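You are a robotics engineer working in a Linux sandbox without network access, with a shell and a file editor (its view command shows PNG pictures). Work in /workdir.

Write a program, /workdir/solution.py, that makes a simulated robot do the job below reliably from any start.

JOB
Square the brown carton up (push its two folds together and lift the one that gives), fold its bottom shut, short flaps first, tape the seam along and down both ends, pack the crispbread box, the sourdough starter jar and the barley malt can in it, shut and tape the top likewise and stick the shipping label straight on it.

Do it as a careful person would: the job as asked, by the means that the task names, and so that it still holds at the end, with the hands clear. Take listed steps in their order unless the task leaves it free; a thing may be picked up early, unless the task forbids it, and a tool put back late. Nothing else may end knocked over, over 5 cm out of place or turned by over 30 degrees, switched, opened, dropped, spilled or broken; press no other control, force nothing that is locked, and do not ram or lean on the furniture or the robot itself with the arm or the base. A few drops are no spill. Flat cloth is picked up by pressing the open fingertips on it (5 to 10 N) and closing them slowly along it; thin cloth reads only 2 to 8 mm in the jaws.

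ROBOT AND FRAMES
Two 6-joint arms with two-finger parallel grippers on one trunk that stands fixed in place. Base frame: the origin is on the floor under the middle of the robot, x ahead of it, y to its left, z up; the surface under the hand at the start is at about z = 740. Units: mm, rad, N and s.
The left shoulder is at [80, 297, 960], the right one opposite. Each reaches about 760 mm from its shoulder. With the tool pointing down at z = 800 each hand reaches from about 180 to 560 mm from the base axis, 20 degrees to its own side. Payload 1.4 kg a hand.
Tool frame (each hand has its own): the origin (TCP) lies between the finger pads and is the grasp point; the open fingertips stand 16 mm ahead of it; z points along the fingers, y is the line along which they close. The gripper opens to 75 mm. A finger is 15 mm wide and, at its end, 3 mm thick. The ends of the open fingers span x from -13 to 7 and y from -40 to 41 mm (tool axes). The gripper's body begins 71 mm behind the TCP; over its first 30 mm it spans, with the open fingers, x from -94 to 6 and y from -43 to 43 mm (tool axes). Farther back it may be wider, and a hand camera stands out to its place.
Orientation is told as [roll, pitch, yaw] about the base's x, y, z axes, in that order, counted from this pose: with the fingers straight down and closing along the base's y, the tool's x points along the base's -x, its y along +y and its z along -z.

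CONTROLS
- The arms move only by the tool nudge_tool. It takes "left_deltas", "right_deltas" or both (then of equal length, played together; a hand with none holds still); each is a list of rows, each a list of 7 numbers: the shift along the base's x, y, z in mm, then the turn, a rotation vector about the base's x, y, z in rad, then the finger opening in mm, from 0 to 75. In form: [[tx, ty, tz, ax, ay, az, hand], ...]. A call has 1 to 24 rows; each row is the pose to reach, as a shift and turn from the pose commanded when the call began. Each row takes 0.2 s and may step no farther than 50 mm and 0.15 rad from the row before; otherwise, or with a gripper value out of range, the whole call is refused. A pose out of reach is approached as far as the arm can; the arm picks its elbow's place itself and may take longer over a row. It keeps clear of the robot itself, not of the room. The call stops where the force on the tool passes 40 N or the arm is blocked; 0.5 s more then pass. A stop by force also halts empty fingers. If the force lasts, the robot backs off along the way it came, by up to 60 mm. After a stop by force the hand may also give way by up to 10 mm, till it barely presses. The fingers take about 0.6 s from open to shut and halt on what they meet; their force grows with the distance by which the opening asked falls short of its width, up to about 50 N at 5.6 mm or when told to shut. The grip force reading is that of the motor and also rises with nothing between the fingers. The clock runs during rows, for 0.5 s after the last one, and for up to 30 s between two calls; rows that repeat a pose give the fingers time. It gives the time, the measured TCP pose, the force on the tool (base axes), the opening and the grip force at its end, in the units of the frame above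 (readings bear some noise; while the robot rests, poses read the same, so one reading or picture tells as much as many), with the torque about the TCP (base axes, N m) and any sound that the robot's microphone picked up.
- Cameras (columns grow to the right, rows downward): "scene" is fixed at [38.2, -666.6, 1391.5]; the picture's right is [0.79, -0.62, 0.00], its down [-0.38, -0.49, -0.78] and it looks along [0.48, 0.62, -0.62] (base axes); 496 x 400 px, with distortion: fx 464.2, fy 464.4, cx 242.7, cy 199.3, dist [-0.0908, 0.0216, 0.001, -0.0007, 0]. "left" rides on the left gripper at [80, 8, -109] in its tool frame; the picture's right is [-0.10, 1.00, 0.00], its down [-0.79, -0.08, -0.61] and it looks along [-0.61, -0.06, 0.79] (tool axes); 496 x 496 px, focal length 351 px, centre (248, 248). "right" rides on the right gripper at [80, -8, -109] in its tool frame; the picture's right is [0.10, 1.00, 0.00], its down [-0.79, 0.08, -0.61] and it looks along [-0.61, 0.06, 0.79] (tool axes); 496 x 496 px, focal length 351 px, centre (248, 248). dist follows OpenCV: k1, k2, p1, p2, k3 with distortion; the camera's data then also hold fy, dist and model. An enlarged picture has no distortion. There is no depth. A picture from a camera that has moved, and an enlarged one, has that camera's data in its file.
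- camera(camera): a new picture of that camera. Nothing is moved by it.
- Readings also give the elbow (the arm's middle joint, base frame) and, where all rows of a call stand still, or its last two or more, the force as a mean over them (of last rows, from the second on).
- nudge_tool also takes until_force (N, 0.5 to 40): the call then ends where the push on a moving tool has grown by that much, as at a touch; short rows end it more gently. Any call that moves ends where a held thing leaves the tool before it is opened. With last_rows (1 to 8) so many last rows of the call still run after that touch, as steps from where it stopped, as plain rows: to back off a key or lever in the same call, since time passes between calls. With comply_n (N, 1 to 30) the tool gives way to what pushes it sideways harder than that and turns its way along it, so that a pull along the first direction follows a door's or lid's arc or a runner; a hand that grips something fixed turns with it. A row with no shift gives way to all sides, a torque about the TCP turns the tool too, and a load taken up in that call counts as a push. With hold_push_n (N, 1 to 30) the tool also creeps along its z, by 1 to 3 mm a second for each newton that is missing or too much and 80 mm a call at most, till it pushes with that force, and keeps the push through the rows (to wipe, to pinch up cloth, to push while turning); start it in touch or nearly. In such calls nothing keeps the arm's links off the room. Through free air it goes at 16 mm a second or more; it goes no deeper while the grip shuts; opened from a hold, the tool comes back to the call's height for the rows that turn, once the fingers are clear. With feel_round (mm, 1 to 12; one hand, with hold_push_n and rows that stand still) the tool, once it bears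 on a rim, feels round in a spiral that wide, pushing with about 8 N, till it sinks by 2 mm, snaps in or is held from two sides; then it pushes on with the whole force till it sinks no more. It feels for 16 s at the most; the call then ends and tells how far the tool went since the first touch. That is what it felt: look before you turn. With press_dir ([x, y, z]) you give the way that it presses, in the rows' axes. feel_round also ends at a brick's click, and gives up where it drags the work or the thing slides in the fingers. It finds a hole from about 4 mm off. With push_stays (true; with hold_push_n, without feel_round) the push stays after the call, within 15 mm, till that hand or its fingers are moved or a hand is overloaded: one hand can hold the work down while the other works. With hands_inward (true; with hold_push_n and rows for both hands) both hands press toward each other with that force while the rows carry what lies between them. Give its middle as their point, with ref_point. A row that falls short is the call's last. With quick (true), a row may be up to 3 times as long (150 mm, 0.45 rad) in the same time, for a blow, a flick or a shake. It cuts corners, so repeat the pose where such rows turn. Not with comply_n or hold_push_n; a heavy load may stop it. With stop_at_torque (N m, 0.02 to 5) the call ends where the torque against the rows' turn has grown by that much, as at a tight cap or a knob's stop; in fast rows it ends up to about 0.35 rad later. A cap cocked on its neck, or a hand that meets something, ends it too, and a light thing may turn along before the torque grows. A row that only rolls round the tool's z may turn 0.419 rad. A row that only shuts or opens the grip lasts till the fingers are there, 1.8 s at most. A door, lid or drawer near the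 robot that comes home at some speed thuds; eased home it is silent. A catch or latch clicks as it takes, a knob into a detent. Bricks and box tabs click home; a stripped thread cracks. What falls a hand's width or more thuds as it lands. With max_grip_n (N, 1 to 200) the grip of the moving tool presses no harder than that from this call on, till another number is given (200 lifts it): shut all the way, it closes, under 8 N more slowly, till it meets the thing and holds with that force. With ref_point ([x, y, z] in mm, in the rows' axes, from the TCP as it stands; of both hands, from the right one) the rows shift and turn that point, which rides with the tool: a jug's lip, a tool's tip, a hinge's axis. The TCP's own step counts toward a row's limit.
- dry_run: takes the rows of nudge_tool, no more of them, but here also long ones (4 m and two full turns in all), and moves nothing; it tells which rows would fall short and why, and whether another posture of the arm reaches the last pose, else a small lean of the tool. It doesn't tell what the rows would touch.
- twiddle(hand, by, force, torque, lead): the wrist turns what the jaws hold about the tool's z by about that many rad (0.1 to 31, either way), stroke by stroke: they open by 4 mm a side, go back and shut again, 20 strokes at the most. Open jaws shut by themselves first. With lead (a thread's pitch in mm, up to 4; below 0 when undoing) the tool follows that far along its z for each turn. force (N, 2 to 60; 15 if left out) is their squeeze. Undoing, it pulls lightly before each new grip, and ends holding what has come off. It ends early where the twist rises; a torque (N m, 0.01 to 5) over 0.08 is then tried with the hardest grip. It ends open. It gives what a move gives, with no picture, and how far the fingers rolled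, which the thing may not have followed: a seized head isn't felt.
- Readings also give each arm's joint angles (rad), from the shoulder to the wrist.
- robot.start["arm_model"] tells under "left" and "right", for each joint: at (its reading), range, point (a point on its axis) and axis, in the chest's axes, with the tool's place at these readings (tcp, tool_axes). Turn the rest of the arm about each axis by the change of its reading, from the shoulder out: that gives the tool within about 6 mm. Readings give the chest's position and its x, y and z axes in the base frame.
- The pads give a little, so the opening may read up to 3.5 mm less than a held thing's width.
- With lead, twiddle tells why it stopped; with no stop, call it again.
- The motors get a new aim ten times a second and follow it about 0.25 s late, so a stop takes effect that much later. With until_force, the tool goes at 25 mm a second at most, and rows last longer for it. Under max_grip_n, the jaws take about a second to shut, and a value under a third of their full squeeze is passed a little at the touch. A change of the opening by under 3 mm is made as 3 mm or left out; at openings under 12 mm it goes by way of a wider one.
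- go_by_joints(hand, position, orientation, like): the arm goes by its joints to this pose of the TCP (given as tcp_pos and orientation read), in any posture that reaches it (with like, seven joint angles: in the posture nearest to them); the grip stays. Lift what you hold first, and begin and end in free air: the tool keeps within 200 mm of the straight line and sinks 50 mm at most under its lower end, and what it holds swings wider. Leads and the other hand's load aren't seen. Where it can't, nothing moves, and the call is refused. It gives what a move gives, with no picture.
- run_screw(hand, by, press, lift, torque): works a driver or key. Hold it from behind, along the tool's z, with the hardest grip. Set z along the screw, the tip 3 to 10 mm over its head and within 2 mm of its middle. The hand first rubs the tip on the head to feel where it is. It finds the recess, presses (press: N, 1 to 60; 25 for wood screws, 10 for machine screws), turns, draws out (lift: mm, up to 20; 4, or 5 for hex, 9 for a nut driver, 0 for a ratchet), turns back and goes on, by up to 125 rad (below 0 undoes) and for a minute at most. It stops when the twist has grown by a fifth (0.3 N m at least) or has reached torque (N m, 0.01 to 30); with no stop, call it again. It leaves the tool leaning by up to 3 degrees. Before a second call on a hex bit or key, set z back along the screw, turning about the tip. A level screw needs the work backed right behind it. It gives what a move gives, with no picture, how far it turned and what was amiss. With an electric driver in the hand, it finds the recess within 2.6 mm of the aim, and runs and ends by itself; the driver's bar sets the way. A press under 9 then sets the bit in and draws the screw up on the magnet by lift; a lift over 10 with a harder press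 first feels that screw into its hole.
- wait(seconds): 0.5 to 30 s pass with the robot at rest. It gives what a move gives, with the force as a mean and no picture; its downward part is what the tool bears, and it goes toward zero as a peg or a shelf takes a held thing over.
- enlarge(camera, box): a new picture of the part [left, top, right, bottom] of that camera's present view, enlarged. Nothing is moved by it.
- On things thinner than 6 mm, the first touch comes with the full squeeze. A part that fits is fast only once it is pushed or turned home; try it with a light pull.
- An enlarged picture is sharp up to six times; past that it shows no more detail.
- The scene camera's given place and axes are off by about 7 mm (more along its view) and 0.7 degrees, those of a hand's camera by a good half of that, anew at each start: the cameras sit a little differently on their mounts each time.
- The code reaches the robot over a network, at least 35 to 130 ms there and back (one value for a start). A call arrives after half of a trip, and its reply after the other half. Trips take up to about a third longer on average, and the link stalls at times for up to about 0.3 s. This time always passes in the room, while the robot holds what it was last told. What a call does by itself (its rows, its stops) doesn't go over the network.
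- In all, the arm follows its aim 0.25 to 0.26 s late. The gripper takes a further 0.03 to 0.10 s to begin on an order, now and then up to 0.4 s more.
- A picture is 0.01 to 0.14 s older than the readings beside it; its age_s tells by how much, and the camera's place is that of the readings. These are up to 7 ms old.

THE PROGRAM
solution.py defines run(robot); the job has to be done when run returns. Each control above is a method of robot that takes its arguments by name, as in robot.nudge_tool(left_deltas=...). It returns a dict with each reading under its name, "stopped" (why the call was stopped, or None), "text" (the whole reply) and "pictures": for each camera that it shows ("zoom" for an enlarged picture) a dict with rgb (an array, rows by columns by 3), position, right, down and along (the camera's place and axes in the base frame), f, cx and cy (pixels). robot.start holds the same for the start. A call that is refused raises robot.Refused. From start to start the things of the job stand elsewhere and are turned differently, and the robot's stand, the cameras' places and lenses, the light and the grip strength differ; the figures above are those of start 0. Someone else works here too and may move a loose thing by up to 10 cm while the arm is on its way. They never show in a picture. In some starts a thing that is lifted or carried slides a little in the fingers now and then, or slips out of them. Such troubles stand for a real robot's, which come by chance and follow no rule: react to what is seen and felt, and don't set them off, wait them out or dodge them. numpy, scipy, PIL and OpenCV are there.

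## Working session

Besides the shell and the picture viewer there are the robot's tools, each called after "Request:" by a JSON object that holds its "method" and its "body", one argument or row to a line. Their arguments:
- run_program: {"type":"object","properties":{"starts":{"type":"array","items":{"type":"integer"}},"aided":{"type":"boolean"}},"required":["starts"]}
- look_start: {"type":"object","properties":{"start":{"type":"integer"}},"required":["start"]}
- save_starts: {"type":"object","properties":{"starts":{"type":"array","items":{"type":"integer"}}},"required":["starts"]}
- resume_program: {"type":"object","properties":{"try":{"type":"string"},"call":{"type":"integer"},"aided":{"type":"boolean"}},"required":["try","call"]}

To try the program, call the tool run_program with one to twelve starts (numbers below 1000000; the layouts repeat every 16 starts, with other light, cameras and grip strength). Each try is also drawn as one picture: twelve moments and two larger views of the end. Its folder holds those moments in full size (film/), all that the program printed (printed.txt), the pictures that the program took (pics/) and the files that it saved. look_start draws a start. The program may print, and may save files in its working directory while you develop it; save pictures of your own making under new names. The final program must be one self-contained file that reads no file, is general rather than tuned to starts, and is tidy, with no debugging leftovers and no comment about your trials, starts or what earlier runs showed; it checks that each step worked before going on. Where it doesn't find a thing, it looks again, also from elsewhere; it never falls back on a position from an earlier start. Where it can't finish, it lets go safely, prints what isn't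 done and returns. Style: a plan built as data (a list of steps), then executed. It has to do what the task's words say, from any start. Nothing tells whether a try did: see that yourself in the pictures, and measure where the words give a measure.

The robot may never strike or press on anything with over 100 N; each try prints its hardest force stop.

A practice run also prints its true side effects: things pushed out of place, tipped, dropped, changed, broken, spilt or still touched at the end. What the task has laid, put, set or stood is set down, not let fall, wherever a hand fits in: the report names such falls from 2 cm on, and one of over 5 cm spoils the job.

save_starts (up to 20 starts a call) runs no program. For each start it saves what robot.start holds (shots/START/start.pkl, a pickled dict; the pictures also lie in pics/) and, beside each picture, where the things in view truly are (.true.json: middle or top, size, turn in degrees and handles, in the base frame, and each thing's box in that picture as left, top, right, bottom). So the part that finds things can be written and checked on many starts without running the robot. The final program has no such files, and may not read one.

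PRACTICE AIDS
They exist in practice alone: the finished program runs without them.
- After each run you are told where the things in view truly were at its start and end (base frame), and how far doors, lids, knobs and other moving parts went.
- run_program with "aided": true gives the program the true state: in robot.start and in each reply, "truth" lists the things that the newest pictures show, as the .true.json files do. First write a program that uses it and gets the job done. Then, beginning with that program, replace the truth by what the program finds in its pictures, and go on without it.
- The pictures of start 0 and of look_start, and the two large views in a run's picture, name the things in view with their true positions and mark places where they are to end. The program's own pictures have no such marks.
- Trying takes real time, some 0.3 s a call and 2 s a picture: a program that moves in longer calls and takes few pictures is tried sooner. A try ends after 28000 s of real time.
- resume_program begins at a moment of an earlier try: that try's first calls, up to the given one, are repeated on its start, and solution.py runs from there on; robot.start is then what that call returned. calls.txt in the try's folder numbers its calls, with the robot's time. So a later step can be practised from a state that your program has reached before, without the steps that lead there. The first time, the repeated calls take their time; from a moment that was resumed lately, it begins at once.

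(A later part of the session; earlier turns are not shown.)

```bash
cd /workdir; cat src/10_geometry.py src/20_arms.py
```

```text
"""Square a carton up, tape its bottom, pack it, tape its top and label it."""
import itertools
import math
import re

import cv2
import numpy as np
from scipy.spatial.transform import Rotation

# ---------------------------------------------------------------- geometry (mm; degrees unless said otherwise)

X, Y, Z = np.eye(3)
DOWN = np.diag([-1.0, 1.0, -1.0])
HANDS = ('left', 'right')
SIDE = {'left': 1.0, 'right': -1.0}
OTHER = {'left': 'right', 'right': 'left'}
TABLE = 740.0
CORNERS = np.array(list(itertools.product((-1.0, 1.0), repeat=3)))


def vec(*values):
    return np.array(values, float)


def norm(v):
    return float(np.linalg.norm(v))


def unit(v):
    return np.asarray(v, float) / norm(v)


def sin(angle):
    return math.sin(math.radians(angle))


def cos(angle):
    return math.cos(math.radians(angle))


def wrap(angle, period=360.0):
    return (angle + period / 2) % period - period / 2


def heading(angle):
    return vec(cos(angle), sin(angle), 0.0)


def bearing(v):
    return math.degrees(math.atan2(v[1], v[0]))


def level(p, z):
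    return vec(p[0], p[1], z)


def skew(v):
    return np.array([[0.0, -v[2], v[1]], [v[2], 0.0, -v[0]], [-v[1], v[0], 0.0]])


def spin(axis, radians):
    """Rotation matrices about a unit axis, for one angle or an array of them."""
    k = skew(axis)
    radians = np.asarray(radians, float)[..., None, None]
    return np.eye(3) + np.sin(radians) * k + (1 - np.cos(radians)) * (k @ k)


def turn(axis, angle):
    return spin(axis, math.radians(angle))


def rotvec(matrix):
    return Rotation.from_matrix(matrix).as_rotvec()


def from_rotvec(v):
    return spin(unit(v), norm(v)) if norm(v) > 1e-12 else np.eye(3)


class Pose:
    """A place p and axes R (as columns) in some frame."""

    def __init__(self, p=(0, 0, 0), R=None):
        self.p = np.array(p, float)
        self.R = np.eye(3) if R is None else np.array(R, float)

    def __mul__(self, other):
        return Pose(self.p + self.R @ other.p, self.R @ other.R)

    def __call__(self, points):
        return np.asarray(points, float) @ self.R.T + self.p

    @property
    def yaw(self):
        return bearing(self.R[:, 0])

    def inv(self):
        return Pose(-self.R.T @ self.p, self.R.T)

    def shifted(self, shift):
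        return Pose(self.p + shift, self.R)

    def turned(self, axis, angle, about=None):
        q = turn(axis, angle)
        about = self.p if about is None else about
        return Pose(about + q @ (self.p - about), q @ self.R)

    def toward(self, other, share):
        return Pose(self.p + share * (other.p - self.p), from_rotvec(share * rotvec(other.R @ self.R.T)) @ self.R)

    def gap_to(self, other):
        """Distance in mm and turn in rad."""
        return norm(other.p - self.p), norm(rotvec(other.R @ self.R.T))


def lying(x, y, z, yaw):
    return Pose((x, y, z), turn(Z, yaw))


def box_corners(low, high):
    return (vec(*low) + high) / 2 + CORNERS * (vec(*high) - low) / 2


def drum_corners(centre, radius, low, high):
    rim = [vec(*centre, 0) + radius * heading(a) for a in range(0, 360, 15)]
    return np.array([p + z * Z for z in (low, high) for p in rim])


# ---------------------------------------------------------------- the arms' build (joint angles in rad)

JOINT_RANGE = np.array([[-2.583, 3.019], [-1.536, 2.059], [0.035, 3.054],
                        [-1.536, 1.536], [0.035, 3.107], [-2.059, 2.059]])
UPPER_ARM, FOREARM, WRIST, HAND = vec(0, 0, 264), vec(245, 0, 60), vec(0, 0, -74), vec(44, 0, 166.3)
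FOOT = {hand: vec(60, 300 * SIDE[hand], 960) for hand in HANDS}
TIP = vec(-3, 0, 16)


def arm_chain(hand, q):
    """Joint places, joint axes, and the tool's place and axes, for one set of joint angles or an array of them."""
    s = SIDE[hand]
    plane = spin(Z, -s * q[..., 0])
    upper = plane @ spin(Y, q[..., 1])
    fore = upper @ spin(Y, q[..., 2] - math.pi / 2)
    link = fore @ spin(Y, q[..., 3] - math.pi / 2)
    swung = link @ spin(X, s * (q[..., 4] - math.pi / 2))
    tool = swung @ spin(Z, s * q[..., 5]) @ DOWN
    base = FOOT[hand] + 0 * plane[..., 0]
    shoulder = base + 20 * plane[..., 0]
    elbow = shoulder + upper @ UPPER_ARM
    wrist = elbow + fore @ FOREARM
    centre = wrist + link @ WRIST
    places = np.stack([base, shoulder, elbow, wrist, centre, centre], -2)
    axes = np.stack([-s * plane[..., 2]] + 3 * [plane[..., 1]] + [s * link[..., 0], s * swung[..., 2]], -2)
    return places, axes, centre + tool @ HAND, tool


def tool_at(hand, q):
    return Pose(*arm_chain(hand, q)[2:])


def jacobian(hand, q, point=None):
    """How a point that rides on the tool shifts (mm) and turns with each joint."""
    places, axes, tcp, _ = arm_chain(hand, q)
    return np.vstack([np.cross(axes, (tcp if point is None else point) - places).T, axes.T])


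def joint_torques(hand, q, force, at):
    """Torques (N m) with which the joints give a force at a point of the tool."""
    return jacobian(hand, q, tool_at(hand, q)(at))[:3].T @ force / 1000


def own_weight(hand, q):
    """Torques (N m) with which the joints bear the arm."""
    places, axes, tcp, tool = arm_chain(hand, q)
    masses = ((1.47, (places[1] + places[2]) / 2, 2), (0.98, (places[2] + places[3]) / 2, 3), (0.47, places[3], 3),
              (0.40, places[4], 4), (0.87, tcp + tool @ vec(-39, 0, -101), 6))
    return sum(9.81e-3 * mass * np.cross(axes, place - places)[:, 2] * (np.arange(6) < joints)
               for mass, place, joints in masses)


def joints_for(hand, pose):
    """Joint angles (elbow up) for a tool pose, and the least room to a joint's end (below 0: out of reach)."""
    s = SIDE[hand]
    centre = pose.p - pose.R @ HAND - FOOT[hand]
    swing = math.atan2(centre[1], centre[0])
    local = spin(Z, -swing) @ pose.R
    sideways = math.asin(np.clip(local[1, 2], -1, 1))
    pitch = math.atan2(-local[0, 2], -local[2, 2])
    rest = (spin(Y, pitch) @ spin(X, sideways)).T @ local @ DOWN
    out = math.hypot(centre[0], centre[1]) - 20 - WRIST[2] * math.sin(pitch)
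    up = centre[2] - WRIST[2] * math.cos(pitch)
    upper, fore = norm(UPPER_ARM), norm(FOREARM)
    cosine = (out ** 2 + up ** 2 - upper ** 2 - fore ** 2) / (2 * upper * fore)
    bend = math.acos(np.clip(cosine, -1, 1))
    shoulder = math.atan2(out, up) - math.atan2(fore * math.sin(bend), upper + fore * math.cos(bend))
    elbow = bend + math.atan2(FOREARM[2], FOREARM[0])
    q = vec(-s * swing, shoulder, elbow, wrap(pitch + math.pi - shoulder - elbow, 2 * math.pi),
            math.pi / 2 + s * sideways, s * math.atan2(rest[1, 0], rest[0, 0]))
    room = min(np.min(q - JOINT_RANGE[:, 0]), np.min(JOINT_RANGE[:, 1] - q), bend - 0.15)
    return q, (room if cosine < 1 else 0.85 - cosine)


def down(yaw=0.0, lean=0.0, side=0.0):
    """Tool axes: the fingers swing from straight down by `lean` toward the heading `yaw` and by `side` to its left."""
    return turn(Z, yaw) @ turn(Y, -lean) @ turn(X, side) @ DOWN


def tool_axes(along, back):
    """Tool axes with z along the fingers and x (the camera's side) as near to `back` as can be."""
    z = unit(along)
    x = unit(back - z * np.dot(back, z))
    return np.column_stack([x, np.cross(z, x), z])


def placed(point, R, local=TIP):
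    """The tool pose with axes R that puts a point of the tool, by default the fingertips, at a place."""
    return Pose(point - R @ local, R)


def hand_balls(hand, gap):
    """Balls (x, y, z, radius in tool axes) that cover the fingers, the gripper and its camera."""
    s = SIDE[hand]
    finger = ((-3, 12, 5, 2), (-8, -5, 10, 3), (-14, -25, 15, 6), (-10, -50, 16, 10), (-42, -52, 18, 10),
              (-68, -62, 12, 8))
    balls = [(x, k * min(gap / 2 + out, 47 - r), z, r) for k in (1, -1) for x, z, r, out in finger]
    balls += [(x, y, -87, 19) for x in (-77, -44, -11) for y in (-26, 0, 26)]
    balls += [(-44, 0, z, 33) for z in (-120, -145, -166)]
    return np.array(balls + [(85, 8 * s, -120, 19), (55, 6 * s, -130, 9), (25, 3 * s, -138, 9)], float)


def arm_balls(hand, q, on_tool):
    """Middles and radii of balls that cover the arm and what rides on its tool."""
    places, axes, tcp, tool = arm_chain(hand, q)
    middles = [tcp[..., None, :] + on_tool[:, :3] @ np.swapaxes(tool, -1, -2)]
    radii = [on_tool[:, 3]]
    for first, shares, radius in ((1, np.linspace(0.3, 1, 5), 48), (2, np.linspace(0.14, 1, 7), 42), (3, vec(0.5), 40)):
        start, end = places[..., first, None, :], places[..., first + 1, None, :]
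        middles.append(start + shares[:, None] * (end - start))
        radii.append(np.full(len(shares), radius))
    middles.append(places[..., 4, None, :] + SIDE[hand] * vec(40, 68)[:, None] * axes[..., 4, None, :])
    return np.concatenate(middles, -2), np.concatenate(radii + [vec(33, 33)])


# ---------------------------------------------------------------- moving the arms

STIFFNESS = vec(80, 80, 80, 10, 10, 10)
FRICTION = vec(6.5, 11, 17.5, 21.5, 19.5, 15.5) / 1000
LOAD_FRICTION = vec(0, 1.7, 0, 0, 0, 0) / 1000
SAG = vec(0, 0.55, 0.45, 0, 0, 0) / 1000
FLEX = vec(0, 0.8, 0.6, 5, 9, 9) / 1000
PLAY = vec(3, 0.8, 0.6, 2.1, 3, 2.5) / 1000
NO_FORCE = np.zeros(3)
# Unknown errors. For each arm: six joint zeros, its foot's shift and turn, its camera's shift and turn.
ERROR_SLOT = {'left': slice(0, 18), 'right': slice(18, 36), 'scene': slice(36, 42)}
ERROR_SIZE = np.r_[2 * [0.015, 0.015, 0.015, 0.05, 0.035, 0.04, 2, 2, 2, 0.004, 0.004, 0.001,
                        3, 3, 3, 0.006, 0.006, 0.006], 5, 5, 5, 0.008, 0.008, 0.008]


def first_errors():
    """The errors to start from and their covariance; the joint zeros cancel at the middle of the work space."""
    errors, mixing = np.zeros(len(ERROR_SIZE)), np.eye(len(ERROR_SIZE))
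    for hand in HANDS:
        at = ERROR_SLOT[hand].start
        errors[at + 8], errors[at + 10] = -3.0, -0.015
        middle = joints_for(hand, Pose((375, 250 * SIDE[hand], 900), DOWN))[0]
        mixing[at + 6:at + 9, at:at + 6] = -jacobian(hand, middle)[:3]
    return errors, mixing @ np.diag(ERROR_SIZE ** 2) @ mixing.T


def displaced(pose, error):
    return Pose(pose.p + error[:3], from_rotvec(error[3:]) @ pose.R)


def footing(hand, errors):
    """How the whole arm is displaced."""
    return displaced(Pose(FOOT[hand]), errors[ERROR_SLOT[hand]][6:12]) * Pose(-FOOT[hand])


def true_tool(hand, q, errors):
    return footing(hand, errors) * tool_at(hand, q + errors[ERROR_SLOT[hand]][:6])


class Trouble(Exception):
    """A step has not worked."""


class Way:
    """A pose that a hand passes, with its finger gap there and the force that it gives at the tool point `at`."""

    def __init__(self, pose, gap=None, force=NO_FORCE, at=TIP, pace=35.0, rest=0):
        self.pose, self.gap, self.force, self.at, self.pace, self.rest = pose, gap, force, at, pace, rest


class Load:
    """What a hand carries: its weight, its middle of mass and balls that cover it, in tool axes."""

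    def __init__(self, weight=0.0, middle=NO_FORCE, balls=()):
        self.weight, self.middle, self.balls = weight, middle, np.reshape(balls, (-1, 4))


class Arms:
    """Moves both hands to true poses, allowing for the joints' errors, friction and give."""

    def __init__(self, robot):
        self.robot = robot
        self.reply = robot.start
        self.errors, self.doubt = first_errors()
        self.load = {hand: Load() for hand in HANDS}
        self.gap = {hand: float(np.clip(self.reply[hand + '_finger_gap'], 0, 75)) for hand in HANDS}
        self.sent, self.goal, self.drag, self.trim = {}, {}, {}, {}
        self.adrift = set()
        self.heard = ''
        for hand in HANDS:
            self.take_stock(hand)

    def take_stock(self, hand):
        """The hand is commanded to where it is."""
        self.sent[hand] = self.reading(hand)
        self.drag[hand], self.trim[hand] = np.zeros(6), np.zeros(6)
        self.goal[hand] = Way(self.sent[hand])
        self.goal[hand] = Way(self.pose(hand))

    def call(self, control, **arguments):
        reply = getattr(self.robot, control)(**arguments)
        if 'left_tcp_pos' in reply:
            self.reply = reply
        if control not in ('camera', 'enlarge'):
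            self.heard += ' '.join(re.findall(r'heard: (.*)', reply['text'])) + ' '
        return reply

    def reading(self, hand):
        angles = Rotation.from_euler('xyz', self.reply[hand + '_orientation'])
        return Pose(self.reply[hand + '_tcp_pos'], angles.as_matrix() @ DOWN)

    def opening(self, hand):
        return self.reply[hand + '_finger_gap']

    def force(self, hand):
        return np.array(self.reply[hand + '_wrist_force'], float)

    def effort(self, hand, q, way):
        """Joint torques for the load and the push."""
        load = self.load[hand]
        return joint_torques(hand, q, load.weight * Z, load.middle) + joint_torques(hand, q, way.force, way.at)

    def bent_joints(self, hand):
        """The joint angles as read, with the links' bend but without the zeros' errors."""
        q = joints_for(hand, self.reading(hand))[0]
        return q - FLEX * (own_weight(hand, q) + self.effort(hand, q, self.goal[hand])) - PLAY * self.drag[hand]

    def pose(self, hand):
        return true_tool(hand, self.bent_joints(hand), self.errors)

    def joints(self, hand, pose):
        return joints_for(hand, footing(hand, self.errors).inv() * pose)

    def tip(self, hand):
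        return self.pose(hand)(TIP)

    def aim(self, hand):
        return self.goal[hand].pose

    def on_tool(self, hand, gap=None):
        gap = max(self.gap[hand], self.opening(hand)) if gap is None else gap
        return np.vstack([hand_balls(hand, gap), self.load[hand].balls])

    def command_for(self, hand, q, way, drag):
        effort, weight = self.effort(hand, q, way), own_weight(hand, q)
        q = (q - self.errors[ERROR_SLOT[hand]][:6] + self.trim[hand] + FLEX * (weight + effort) + SAG * weight
             + effort / STIFFNESS + drag * (FRICTION + LOAD_FRICTION * np.abs(weight + effort) + PLAY))
        return np.clip(q, JOINT_RANGE[:, 0] + 0.01, JOINT_RANGE[:, 1] - 0.01)

    def spread(self, stages):
        """Cuts stages (each a dict of hand: Way) into short steps."""
        last, gaps, steps = dict(self.goal), dict(self.gap), []
        for stage in stages:
            count = 1
            for hand, way in stage.items():
                shift, angle = last[hand].pose.gap_to(way.pose)
                count = max(count, math.ceil(max(shift / way.pace, angle / min(0.13, 0.04 + way.pace / 400)) - 0.01))
                gaps[hand] = gaps[hand] if way.gap is None else way.gap
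            for i in range(count + max(way.rest for way in stage.values())):
                share = min(1.0, (i + 1) / count)
                steps.append({hand: Way(last[hand].pose.toward(way.pose, share), gaps[hand],
                                        last[hand].force + share * (way.force - last[hand].force), way.at)
                              for hand, way in stage.items()})
            last.update(stage)
        return steps

    def rows_for(self, steps):
        """For each row and each hand that it moves: the pose to command, the Way and the joints' drag."""
        sent, drag, rows = dict(self.sent), dict(self.drag), []
        joints = {hand: self.joints(hand, self.aim(hand))[0] for hand in HANDS}
        for number, step in enumerate(steps):
            wanted, count = {}, 1
            for hand, way in step.items():
                q, room = self.joints(hand, way.pose)
                if room < -0.2:
                    raise Trouble(f'the {hand} hand cannot reach {way.pose.p.round()}')
                drag[hand] = np.clip(drag[hand] + (q - joints[hand]) / 0.002, -1, 1)
                joints[hand] = q
                wanted[hand] = tool_at(hand, self.command_for(hand, q, way, drag[hand]))
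                shift, angle = sent[hand].gap_to(wanted[hand])
                count = max(count, math.ceil(max(shift / 49, angle / 0.147)))
            rows += [(number, {hand: (sent[hand].toward(wanted[hand], (i + 1) / count), step[hand], drag[hand])
                               for hand in step}) for i in range(count)]
            sent.update(wanted)
        return rows

    def deltas(self, hand, rows):
        """The hand's rows for the robot, and its state after each of them."""
        sent, way = self.sent[hand], self.goal[hand]
        states = [(sent, Way(way.pose, self.gap[hand], way.force, way.at), self.drag[hand])]
        for _, row in rows:
            states.append(row.get(hand, states[-1]))
        return [[*map(float, pose.p - sent.p), *map(float, rotvec(pose.R @ sent.R.T)), float(way.gap)]
                for pose, way, _ in states[1:]], states

    def run(self, *stages, letting_go=False, **options):
        """Takes the hands through the stages. With letting_go it goes on when something leaves the fingers."""
        steps, shortfalls = self.spread(stages), 0
        while steps:
            rows = self.rows_for(steps)
            while len(rows) > 24:
                rows = [row for row in rows if row[0] < rows[24][0]] or rows[:24]
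            moves = {hand: self.deltas(hand, rows) for hand in HANDS if any(hand in row for _, row in rows)}
            reply = self.call('nudge_tool', **{hand + '_deltas': move[0] for hand, move in moves.items()}, **options)
            short = {hand: (int(row), float(by)) for hand, row, by in
                     re.findall(r'(\w+) hand out of reach.*?row (\d+).*?short by ([\d.]+)', reply['text'])}
            last = [int(row) for row in re.findall(r'row (\d+)', reply['stopped'] or '')]
            last = min(last + [row for row, _ in short.values()] + [len(rows)])
            for hand, (_, states) in moves.items():
                self.sent[hand], self.goal[hand], self.drag[hand] = states[last]
                self.gap[hand] = self.goal[hand].gap
                if reply['stopped']:
                    self.take_stock(hand)
                elif hand in short:
                    step = states[last - 1][0].gap_to(self.sent[hand])[0]
                    self.sent[hand] = self.sent[hand].toward(states[last - 1][0], short[hand][1] / max(step, short[hand][1], 1))
                    self.adrift.add(hand)
            if reply['stopped'] and not (letting_go and 'left the tool' in reply['stopped']):
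                self.adrift.update(moves)
                raise Trouble(reply['stopped'].split(';')[0])
            shortfalls += bool(short)
            if shortfalls > 6:
                raise Trouble('the arms cannot go that way')
            steps = steps[rows[last - 1][0] + 1:]

    def grip(self, hand, gap, **options):
        way = self.goal[hand]
        self.run({hand: Way(way.pose, gap, way.force, way.at, rest=2)}, letting_go=True, **options)

    def settle(self, *hands):
        """In free air: takes out the error that the joints' friction has left."""
        for _ in range(2):
            hands = [hand for hand in hands if norm(self.tip(hand) - self.aim(hand)(TIP)) > 2]
            for hand in hands:
                miss = self.joints(hand, self.aim(hand))[0] - self.joints(hand, self.pose(hand))[0]
                miss = np.where(np.abs(miss) > 0.0025, miss, 0).clip(-0.02, 0.02)
                self.trim[hand] = self.trim[hand] + np.where(miss * self.drag[hand] < 0, miss / 2, miss)
                self.drag[hand] = np.where(miss, np.sign(miss), self.drag[hand])
            if hands:
                self.run({hand: Way(self.aim(hand), rest=1) for hand in hands})

    def regain(self):
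        """In free air: makes sure again of the commanded pose after rows that fell short."""
        for hand in sorted(self.adrift):
            self.take_stock(hand)
            pose = self.sent[hand]
            try:
                self.call('go_by_joints', hand=hand, position=list(map(float, pose.p)),
                          orientation=list(map(float, Rotation.from_matrix(pose.R @ DOWN).as_euler('xyz'))),
                          like=list(map(float, self.reply[hand + '_joint angles'])))
            except self.robot.Refused:
                continue
            self.adrift.discard(hand)


# ---------------------------------------------------------------- free ways through the room

BODY = (Pose((45, 0, 800)), vec(115, 370, 105)), (Pose((60, 300, 950)), vec(55, 55, 60)), \
    (Pose((60, -300, 950)), vec(55, 55, 60))
HOME = {hand: Pose((235, 325 * SIDE[hand], 965), down(-12 * SIDE[hand], 3)) for hand in HANDS}


def block(pose, low, high):
    """A box as its middle's pose and its half sizes."""
    return pose * Pose((vec(*low) + high) / 2), (vec(*high) - low) / 2


def off_block(middles, radii, pose, half):
    out = np.abs(pose.inv()(middles)) - half
    return (np.linalg.norm(np.maximum(out, 0), axis=-1) + np.minimum(out.max(-1), 0) - radii).min(-1)


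def off_balls(middles, radii, others, other_radii):
    apart = np.linalg.norm(middles[..., :, None, :] - others[..., None, :, :], axis=-1)
    return (apart - radii[:, None] - other_radii).min((-1, -2))


def joint_line(stations):
    """Joint angles in small steps through the stations."""
    line = [stations[0]]
    for start, end in zip(stations, stations[1:]):
        count = max(1, math.ceil(np.max(np.abs(end - start) / vec(0.07, 0.07, 0.07, 0.1, 0.1, 0.12))))
        line += [start + (end - start) * (i + 1) / count for i in range(count)]
    return np.array(line)


class Router:
    """Finds ways for the hands that keep clear of the blocks, the robot's body and each other."""

    MARGIN = 22.0
    ARM_MARGIN = 18.0

    def __init__(self, arms, blocks):
        self.arms, self.blocks = arms, blocks

    def clearance(self, hand, q, other=None, gap=None):
        """Free distance (mm) at joint angles q; `other` are the other arm's."""
        on_tool = self.arms.on_tool(hand, gap)
        middles, radii = arm_balls(hand, q, on_tool)
        n = len(on_tool)
        free = [off_block(middles, radii, *b) for b in self.blocks]
        free += [off_block(middles[..., :n, :], radii[:n], *b) for b in BODY]
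        free.append(off_balls(middles[..., :n, :], radii[:n], middles[..., n:n + 7, :], radii[n:n + 7]))
        if other is not None:
            others = arm_balls(OTHER[hand], other, self.arms.on_tool(OTHER[hand]))
            free.append(off_balls(middles, radii, *others) - self.ARM_MARGIN)
        return np.min(free, 0)

    def shortfall(self, hand, line, other):
        """By how much a line comes nearer to things than the margin, or than its own ends do."""
        free = self.clearance(hand, line, other)
        tips = arm_chain(hand, line)[2]
        wanted = np.full(len(line), self.MARGIN)
        for end in (0, -1):
            wanted = np.minimum(wanted, free[end] - 2 + 0.2 * np.linalg.norm(tips - tips[end], axis=1))
        return float(np.max(wanted - free))

    def line(self, hand, start, end, other=None):
        def raised(q, height):
            pose = tool_at(hand, q)
            for shift in (height * Z, height * Z - 0.3 * height * pose.R[:, 2], -height * pose.R[:, 2]):
                lifted, room = joints_for(hand, pose.shifted(shift))
                if room > 0.03:
                    return lifted
            return np.clip(q - vec(0, height / 400, 0, 0, 0, 0), *JOINT_RANGE.T)

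        firsts = [[]] + [[raised(start, height)] for height in (50, 110, 180)]
        lasts = [[]] + [[raised(end, height)] for height in (50, 110, 180)]
        dice = np.random.default_rng(0)
        middles = [[], [joints_for(hand, HOME[hand])[0]]]
        middles += [[np.clip((start + end) / 2 - vec(0, 0.2, 0, 0, 0, 0) + dice.normal(0, 0.35, 6),
                             JOINT_RANGE[:, 0] + 0.1, JOINT_RANGE[:, 1] - 0.1)] for _ in range(25)]
        lines = sorted((joint_line([start] + a + b + c + [end]) for a in firsts for b in middles for c in lasts),
                       key=len)
        best = None
        for line in lines:
            short = self.shortfall(hand, line, other)
            if best is None or short < best[0]:
                best = short, line
            if short <= 0:
                break
        return best

    def stages(self, targets, pace):
        """Stages that bring the hands to their target poses: together if that is safe, else in turn."""
        starts = {hand: joints_for(hand, self.arms.aim(hand))[0] for hand in HANDS}
        ends = {hand: joints_for(hand, pose)[0] for hand, pose in targets.items()}
        for hand, pose in targets.items():
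            if joints_for(hand, pose)[1] < -0.1:
                raise Trouble(f'the {hand} hand cannot reach {pose.p.round()}')
        plans = []
        if len(targets) == 2:
            lines = {hand: self.line(hand, starts[hand], ends[hand])[1] for hand in HANDS}
            shares = np.linspace(0, 1, max(len(line) for line in lines.values()))
            lines = {hand: np.column_stack([np.interp(shares, np.linspace(0, 1, len(line)), q) for q in line.T])
                     for hand, line in lines.items()}
            plans.append((max(self.shortfall(hand, lines[hand], lines[OTHER[hand]]) for hand in HANDS),
                          [{hand: lines[hand][i] for hand in HANDS} for i in range(1, len(shares))]))
        for order in itertools.permutations(targets):
            if not plans or min(short for short, _ in plans) > 0:
                now, worst, plan = dict(starts), -math.inf, []
                for hand in order:
                    short, line = self.line(hand, starts[hand], ends[hand], now[OTHER[hand]])
                    now[hand], worst, plan = ends[hand], max(worst, short), plan + [{hand: q} for q in line[1:]]
                plans.append((worst, plan))
        short, plan = min(plans, key=lambda p: p[0])
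        if short > self.MARGIN:
            raise Trouble('there is no free way for the hands')
        return [{hand: Way(tool_at(hand, q), pace=pace) for hand, q in step.items()} for step in plan]
```

```bash
cd /workdir; cat src/40_things.py src/50_bench.py
```

```text
# ---------------------------------------------------------------- the things

class Thing:
    """A rigid thing on the table: coloured convex parts and the box that bounds it, in its own axes."""

    least_match = 0.45
    plane = np.eye(3)

    def __init__(self, name, shapes, low, high, period, balls=(), weight=0.0, squeeze=20, handle=None):
        self.name, self.shapes, self.low, self.high = name, shapes, vec(*low), vec(*high)
        self.period, self.round_one = period, period == 0
        self.balls, self.weight, self.squeeze = np.array(balls, float), weight, squeeze
        self.grip_y, self.width = handle or (0.0, 2 * self.high[1])
        self.girth = 2 * float(np.sum(self.high[:2] - self.low[:2]))
        self.spread = vec(30, 30, 0.01 if self.round_one else 15)
        self.pose = Pose((0, 0, TABLE - self.low[2]))

    def moved(self, pose):
        twin = object.__new__(type(self))
        twin.__dict__.update(self.__dict__, pose=pose)
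        return twin

    def varied(self, values):
        return self.moved(self.pose.turned(self.plane[:, 2], values[2]).shifted(self.plane[:, :2] @ values[:2]))

    def between(self, tool):
        """The thing, given in tool axes, as it may lie between the jaws of a tool with that pose."""
        twin = self.moved(tool * self.pose)
        twin.plane, twin.spread = tool.R[:, [2, 0, 1]], vec(12, 12, 8)
        return twin

    def parts(self):
        return [(kind, self.pose(corners)) for kind, corners in self.shapes]

    def block(self):
        return block(self.pose, self.low, self.high)

    def blocks(self):
        return [self.block()]

    def footprint(self):
        """Points round the box that bounds it, just above the table."""
        pose, half = self.block()
        corners = pose(CORNERS * half)
        return np.array([level(a + share * (b - a), TABLE + 5) for a, b in itertools.combinations(corners, 2)
                         for share in (0, 0.25, 0.5, 0.75, 1)])


JAR = Thing('sourdough starter jar', [('green', drum_corners((0, 0), 27, 24, 36))],
            (-27, -27, -36), (27, 27, 36), 0, [(0, 0, z, 29) for z in (-12, 14)], 1.5)
CAN = Thing('barley malt can', [('red', drum_corners((0, 0), 26, -33, 33)), ('blank', drum_corners((0, 0), 28, 33, 41))],
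            (-26, -26, -35), (26, 26, 35), 0, [(0, 0, z, 28) for z in (-12, 14)], 1.5)
CRISPBREAD = Thing('crispbread box', [('blue', box_corners((-55, -24, -33), (55, 24, 33)))],
                   (-55, -24, -33), (55, 24, 33), 180, [(x, 0, z, 28) for x in (-33, 0, 33) for z in (-11, 13)], 1.0)
GOODS = (CRISPBREAD, JAR, CAN)

# The tape gun's axes: x toward its nose, y toward its blade, z up as it lies.
HANDLE_Y, ROLLER = -18.3, vec(140, -47, 0)
GUN = Thing('tape gun', [('red', box_corners((-153, HANDLE_Y - 10, -16), (-27, HANDLE_Y + 10, 16))),
                         ('orange', drum_corners((36, 10), 52.5, -24, 24))], (-153, -62, -29), (153, 63, 29), 360,
            [(x, HANDLE_Y, 0, 19) for x in range(-137, -20, 28)] + [(36, 10, 0, 57), (95, -25, 0, 30), (132, -40, 0, 27)],
            4.4, 200, (HANDLE_Y, 20.0))

# The feeder's x points from the label's free end to its far end; the label's middle is its origin.
FEEDER = Thing('label feeder', [('dark', box_corners((-22, -59, -75), (84, 59, -1))),
                                ('pale', box_corners((-26, -38, -0.1), (57, 38, 0))),
                                ('blank', box_corners((-60, -42, -3), (-22, 42, 1)))], (-57, -60, -75), (85, 60, 1), 360)

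LONG, WIDE, CARD, FLAP = 220.0, 150.0, 3.5, 75.0
LONG_WALL, SHORT_WALL = 50.6, 47.0
BOTTOM, TOP = 0, 1


class Carton(Thing):
    """Axes: x along the long walls, y from the bottom to the top. Walls 0 and 2 are long, 1 and 3 short.

    `fold` is the angle between the walls, `flaps[end, wall]` how far each flap is folded in.
    """

    def __init__(self):
        self.name, self.girth, self.period, self.round_one = 'carton', 1100.0, 360, False
        self.pose, self.fold, self.flaps = Pose(), 2.0, np.zeros((2, 4))
        self.loose, self.spread = [], vec(30, 30, 10, 0.01)

    def posed(self, pose=None, fold=None):
        """The carton so placed, resting on the table."""
        twin = self.moved(self.pose if pose is None else pose)
        twin.fold, twin.flaps = self.fold if fold is None else fold, self.flaps.copy()
        twin.pose = twin.pose.shifted((TABLE - twin.pose(twin.slabs())[..., 2].min()) * Z)
        return twin

    def doubting(self, fold=0.01, flaps=(), by=15.0):
        """The carton with its fold and these flaps to be measured too."""
        twin = self.moved(self.pose)
        twin.loose, twin.spread = list(flaps), vec(30, 30, 10, fold, *[by] * len(flaps))
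        return twin

    def varied(self, values):
        twin = self.posed(super().varied(values).pose, self.fold + values[3])
        for flap, change in zip(self.loose, values[4:]):
            twin.flaps[flap] += change
        return twin

    def creases(self):
        slope = WIDE / 2 * vec(cos(self.fold), 0, sin(self.fold))
        return np.array([a * LONG / 2 * X + b * slope for a, b in ((-1, -1), (1, -1), (1, 1), (-1, 1))])

    def slabs(self):
        """Corners of the four walls, each followed by its bottom flap and its top flap."""
        creases, slabs, shares = self.creases(), [], (CORNERS + 1) / 2
        for wall in range(4):
            start, span = creases[wall], creases[(wall + 1) % 4] - creases[wall]
            along, half = unit(span), SHORT_WALL if wall % 2 else LONG_WALL
            out = vec(along[2], 0, -along[0])
            slabs.append(start - half * Y + shares @ [span, 2 * half * Y, CARD * out])
            for end, up in ((BOTTOM, -Y), (TOP, Y)):
                c, s = cos(self.flaps[end, wall]), sin(self.flaps[end, wall])
                slabs.append(start + 3 * along + half * up
                             + shares @ [span - 6 * along, FLAP * (c * up - s * out), CARD * (c * out + s * up)])
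        return np.array(slabs)

    def hinge(self, end, wall):
        """The middle of a flap's hinge; x points into the carton and z along the open flap."""
        start, finish = self.creases()[[wall, (wall + 1) % 4]]
        along, up = unit(finish - start), Y if end == TOP else -Y
        inward = vec(-along[2], 0, along[0])
        return self.pose * Pose((start + finish) / 2 + (SHORT_WALL if wall % 2 else LONG_WALL) * up,
                                np.column_stack([inward, np.cross(up, inward), up]))

    def facing(self, direction, walls=range(4)):
        """The wall whose outside looks most nearly that way."""
        return min(walls, key=lambda wall: self.hinge(TOP, wall).R[:, 0] @ direction)

    @property
    def upper_end(self):
        return TOP if self.pose.R[2, 1] > 0 else BOTTOM

    def parts(self):
        return [('card', corners) for corners in self.pose(self.slabs())]

    def block(self):
        corners = self.slabs().reshape(-1, 3)
        return block(self.pose, corners.min(0), corners.max(0))

    def blocks(self):
        """One block for each wall and flap."""
        parts = []
        for corners in self.pose(self.slabs()):
            sides = corners[[4, 2, 1]] - corners[0]
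            sizes = np.linalg.norm(sides, axis=1)
            parts.append((Pose(corners.mean(0), sides.T / sizes), sizes / 2))
        return parts


# ---------------------------------------------------------------- the work bench

LOOKOUT = {hand: Pose((330, 290 * SIDE[hand], 1035), down(-3 * SIDE[hand], 20)) for hand in HANDS}
# Postures (x, y, z, yaw, lean, side, as for the left hand) from which the cameras show the arms' errors.
POSTURES = ((400, 150, 1020, -25, 16, 0), (430, 140, 900, -85, 5, 0), (440, 170, 930, 20, 5, -40),
            (330, 110, 880, -35, 35, 0), (470, 150, 900, -110, -5, 25))


def mirrored(x, y, z, yaw, lean, side):
    return {hand: Pose((x, y * s, z), down(yaw * s, lean, side * s)) for hand, s in SIDE.items()}


def still(stage):
    """The stage without its forces."""
    return {hand: Way(way.pose, way.gap, pace=way.pace) for hand, way in stage.items()}


class Bench:
    """What is known of the table and the things on it, with the means to look at them and to get about."""

    def __init__(self, robot):
        self.arms = Arms(robot)
        self.eyes = Eyes(self.arms)
        self.things = {}
        self.edge = self.ends = self.site = self.flat_site = self.gun_home = None
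        self.held = {}
        self.packed = {}

    @property
    def carton(self):
        return self.things['carton']

    def put(self, thing):
        self.things[thing.name] = thing
        return thing

    def hold(self, hand, thing, pose):
        """The hand has the thing at about that pose in tool axes, centred and squared by the jaws."""
        self.things.pop(thing.name, None)
        if not thing.round_one:
            across = pose.R[:, 1] * np.sign(pose.R[1, 1])
            pose = Pose(R=from_rotvec(np.cross(across, Y))) * pose
        pose = pose.shifted(-pose(thing.grip_y * Y)[1] * Y)
        self.held[hand] = thing.moved(pose)
        balls = np.column_stack([pose(thing.balls[:, :3]), thing.balls[:, 3]])
        self.arms.load[hand] = Load(thing.weight, pose(20 * X if thing.name == GUN.name else 0 * X), balls)

    def release(self, hand, pose=None):
        thing = self.held.pop(hand)
        self.arms.load[hand] = Load()
        if pose is not None:
            self.put(thing.moved(pose))

    def look_in_hand(self, hand, cameras):
        """Measures how the held thing lies between the jaws."""
        thing = self.held[hand]
        if abs(self.arms.opening(hand) + 1.5 - thing.width) > 7:
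            self.release(hand, self.arms.pose(hand) * thing.pose)
            raise Trouble(f'the {thing.name} has left the fingers')
        views = [self.eyes.hand_view(camera) for camera in cameras]
        found = self.eyes.fit(thing.between(self.arms.pose(hand)), views, (16, 12, 8, 5, 3, 2), learn=False)
        if found:
            self.hold(hand, thing, self.arms.pose(hand).inv() * found.pose)
        return self.held[hand]

    def lift(self, hand, height):
        self.arms.run({hand: Way(self.arms.aim(hand).shifted(height * Z), pace=8, rest=1)})

    def blocks(self, without=()):
        """The table, what stands beside and behind it, and the things on it."""
        if self.ends is None:
            room = (((150, -900, 0), (1200, 900, 830)), ((0, 450, 0), (1200, 900, 2000)),
                    ((0, -900, 0), (1200, -450, 920)), ((620, -900, 0), (1200, 900, 1200)))
            return [block(Pose(), *corners) for corners in room]
        right, left = self.ends
        room = (((self.edge - 10, -900, 0), (1200, 900, TABLE - 10)), ((0, left + 110, 0), (1200, 1200, 2000)),
                ((0, -1200, 0), (1200, right - 100, 910)))
        leaflet = block(Pose((max(630, self.edge + 370), 0, TABLE), turn(Y, 26)), (0, -270, -100), (300, 380, 320))
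        return [block(Pose(), *corners) for corners in room] + [leaflet] + \
            [part for name, thing in self.things.items() if name not in without for part in thing.blocks()]

    def ease(self, stages, without=()):
        """The least free distance (mm) that these stages leave, a joint near its end counting as little."""
        router, worst = Router(self.arms, self.blocks(without)), 60.0
        for stage in stages:
            joints = {hand: joints_for(hand, way.pose) for hand, way in stage.items()}
            for hand, (q, room) in joints.items():
                other = joints[OTHER[hand]][0] if len(joints) == 2 else None
                worst = min(worst, 150 * room - 5)
                if room > 0:
                    worst = min(worst, router.clearance(hand, q, other, stage[hand].gap))
        return float(worst)

    def go(self, targets, pace=45.0):
        """Brings hands through free air to their targets, each a pose or a Way. Fingers shut first and open last."""
        arms = self.arms
        arms.regain()
        ways = {hand: target if isinstance(target, Way) else Way(target) for hand, target in targets.items()}
        arms.trim.update({hand: np.zeros(6) for hand in ways})
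        shutting = {hand: Way(arms.aim(hand), way.gap, rest=2) for hand, way in ways.items()
                    if way.gap is not None and way.gap < arms.gap[hand] - 3}
        if shutting:
            arms.run(shutting, letting_go=True)
        stages = Router(arms, self.blocks()).stages({hand: way.pose for hand, way in ways.items()}, pace)
        arms.run(*stages, {hand: Way(way.pose, way.gap, rest=1) for hand, way in ways.items()})

    def watching(self, hands, point, distance):
        """A free stage in which the hands' cameras have a point well in view."""
        def choices(hand):
            for rise, swing in itertools.product((50, 40, 62), (20, 0, 40, -20, -40)):
                yaw = bearing(point - FOOT[hand]) - swing * SIDE[hand]
                R = down(yaw, 70 - rise)
                eye = point + distance * (sin(rise) * Z - cos(rise) * heading(yaw))
                yield Way(Pose(eye - R @ vec(80, 0, -109), R), 75)

        best = [sorted(choices(hand), key=lambda way: -min(30.0, self.ease([{hand: way}])))[:6] for hand in hands]
        return max((dict(zip(hands, ways)) for ways in itertools.product(*best)),
                   key=lambda stage: min(30.0, self.ease([stage])))

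    def views(self, thing, hands):
        views = [self.eyes.hand_view(hand) for hand in hands]
        return views + [self.eyes.scene_view(thing.pose.p, 150 + thing.girth / 2.5)]

    def find(self, thing, views):
        """The thing wherever on the table these views show it, or None."""
        taken = [other.block() for name, other in self.things.items() if name != thing.name]
        taken.append(block(Pose(), (0, -900, 0), ((self.edge or 300) + 10, 900, 1000)))
        turns = [0] if thing.round_one else np.arange(0, thing.period, 8)
        best = None
        for guess in self.eyes.patches(thing, views, taken):
            guess = self.eyes.search(guess, views[:7], min(100.0, thing.girth / 7), turns, 9)
            found = self.eyes.fit(guess, views, (20, 14, 10, 7, 5, 3, 2), learn=False)
            if found and (best is None or found.match > best.match):
                best = found
            if best and best.match > 0.65:
                break
        return best

    def measure(self, thing, views):
        """The thing where it was expected or near there, or None."""
        found = self.eyes.fit(thing, views, learn=False)
        if found is None or found.match < 0.65:
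            turns = [0] if thing.round_one else np.arange(-40, 41, 8)
            other = self.eyes.fit(self.eyes.search(thing, views, 126, turns, 9), views, learn=False)
            if other and (found is None or other.match > found.match + 0.05):
                found = other
        return found and self.eyes.fit(found, views, (3, 2))

    def look(self, thing, hands=HANDS):
        """Measures a thing from where the hands are; if that fails, they look again from elsewhere."""
        found = self.measure(thing, self.views(thing, hands))
        free = [hand for hand in HANDS if hand not in self.held]
        for poses in (LOOKOUT, mirrored(*POSTURES[0]), HOME):
            if found is None:
                self.go({hand: Way(poses[hand], 75) for hand in free})
                views = [self.eyes.hand_view(hand) for hand in free] + [self.eyes.scene_view(vec(480, 0, TABLE), 1100)]
                found = self.measure(thing, views) or self.find(thing, views)
        if found is None:
            raise Trouble(f'the {thing.name} is not to be seen')
        return self.put(found)

    def inspect(self, carton=None):
        """The free hands stand back and measure the carton."""
        carton = carton or self.carton
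        self.put(carton)
        free = [hand for hand in HANDS if hand not in self.held]
        self.go(self.watching(free, carton.pose.p, 330))
        return self.look(carton, free)


def calibrate(bench, views):
    """Finds the flat carton, and from it the errors of the arms and cameras."""
    arms, eyes, reaches = bench.arms, bench.eyes, (35, 25, 18, 12, 8, 5, 3, 2, 2)
    slots = np.array([(-35, side * y, 4.5) for side in (1, -1) for y in range(60, 120, 5)])
    for guess in list(eyes.patches(Carton().posed(), views[:5], [])):
        arms.errors, arms.doubt = first_errors()
        carton = eyes.fit(eyes.search(guess, views[2:5], 96, np.arange(0, 180, 6), 12), views, reaches)
        if carton and carton.match > 0.65:
            poses = [carton.pose.turned(Z, angle) for angle in (0, 180)]
            carton = carton.posed(min(poses, key=lambda pose: np.nanmean(eyes.shade(views, pose(slots), 'light'))))
            arms.errors, arms.doubt = first_errors()
            return eyes.fit(carton, views, reaches) or carton
    raise Trouble('the flat carton is not to be seen')


def survey(bench):
    """Finds everything on the table, and the errors of the arms and cameras."""
    eyes, views = bench.eyes, []
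    bench.things, bench.ends = {}, None
    for poses in (LOOKOUT, HOME, *[mirrored(*posture) for posture in POSTURES]):
        bench.go({hand: Way(pose, 75) for hand, pose in poses.items()})
        views += [eyes.hand_view(hand) for hand in HANDS]
        if poses is HOME:
            views.append(eyes.scene_view(vec(480, 0, TABLE), 1100))
    bench.go(HOME)
    bench.put(calibrate(bench, views))
    lines = np.array([[(x, y, TABLE) for y in range(-400, 400, 10)] for x in range(170, 420, 5)])
    light = np.array([eyes.shade([view], lines, 'light') for view in views])
    steps = np.nanmean(np.abs(light[:, 2:] - light[:, :-2]).clip(0, 0.1), (0, 2))
    bench.edge = float(lines[1 + np.nanargmax(steps), 0, 0])
    for thing in (GUN, FEEDER, *GOODS):
        found = bench.find(thing, views)
        if found is None:
            raise Trouble(f'the {thing.name} is not to be seen')
        views.append(eyes.scene_view(found.pose.p, 150 + thing.girth / 4))
        bench.put(eyes.fit(found, views, (5, 3, 2)) or found)
    sides = np.concatenate([thing.footprint()[:, 1] for thing in bench.things.values()])
    bench.ends = sides.min(), sides.max()
    bench.site = vec(max(450.0, bench.edge + 95), 0, TABLE)
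    bench.gun_home = bench.things[GUN.name].pose
```

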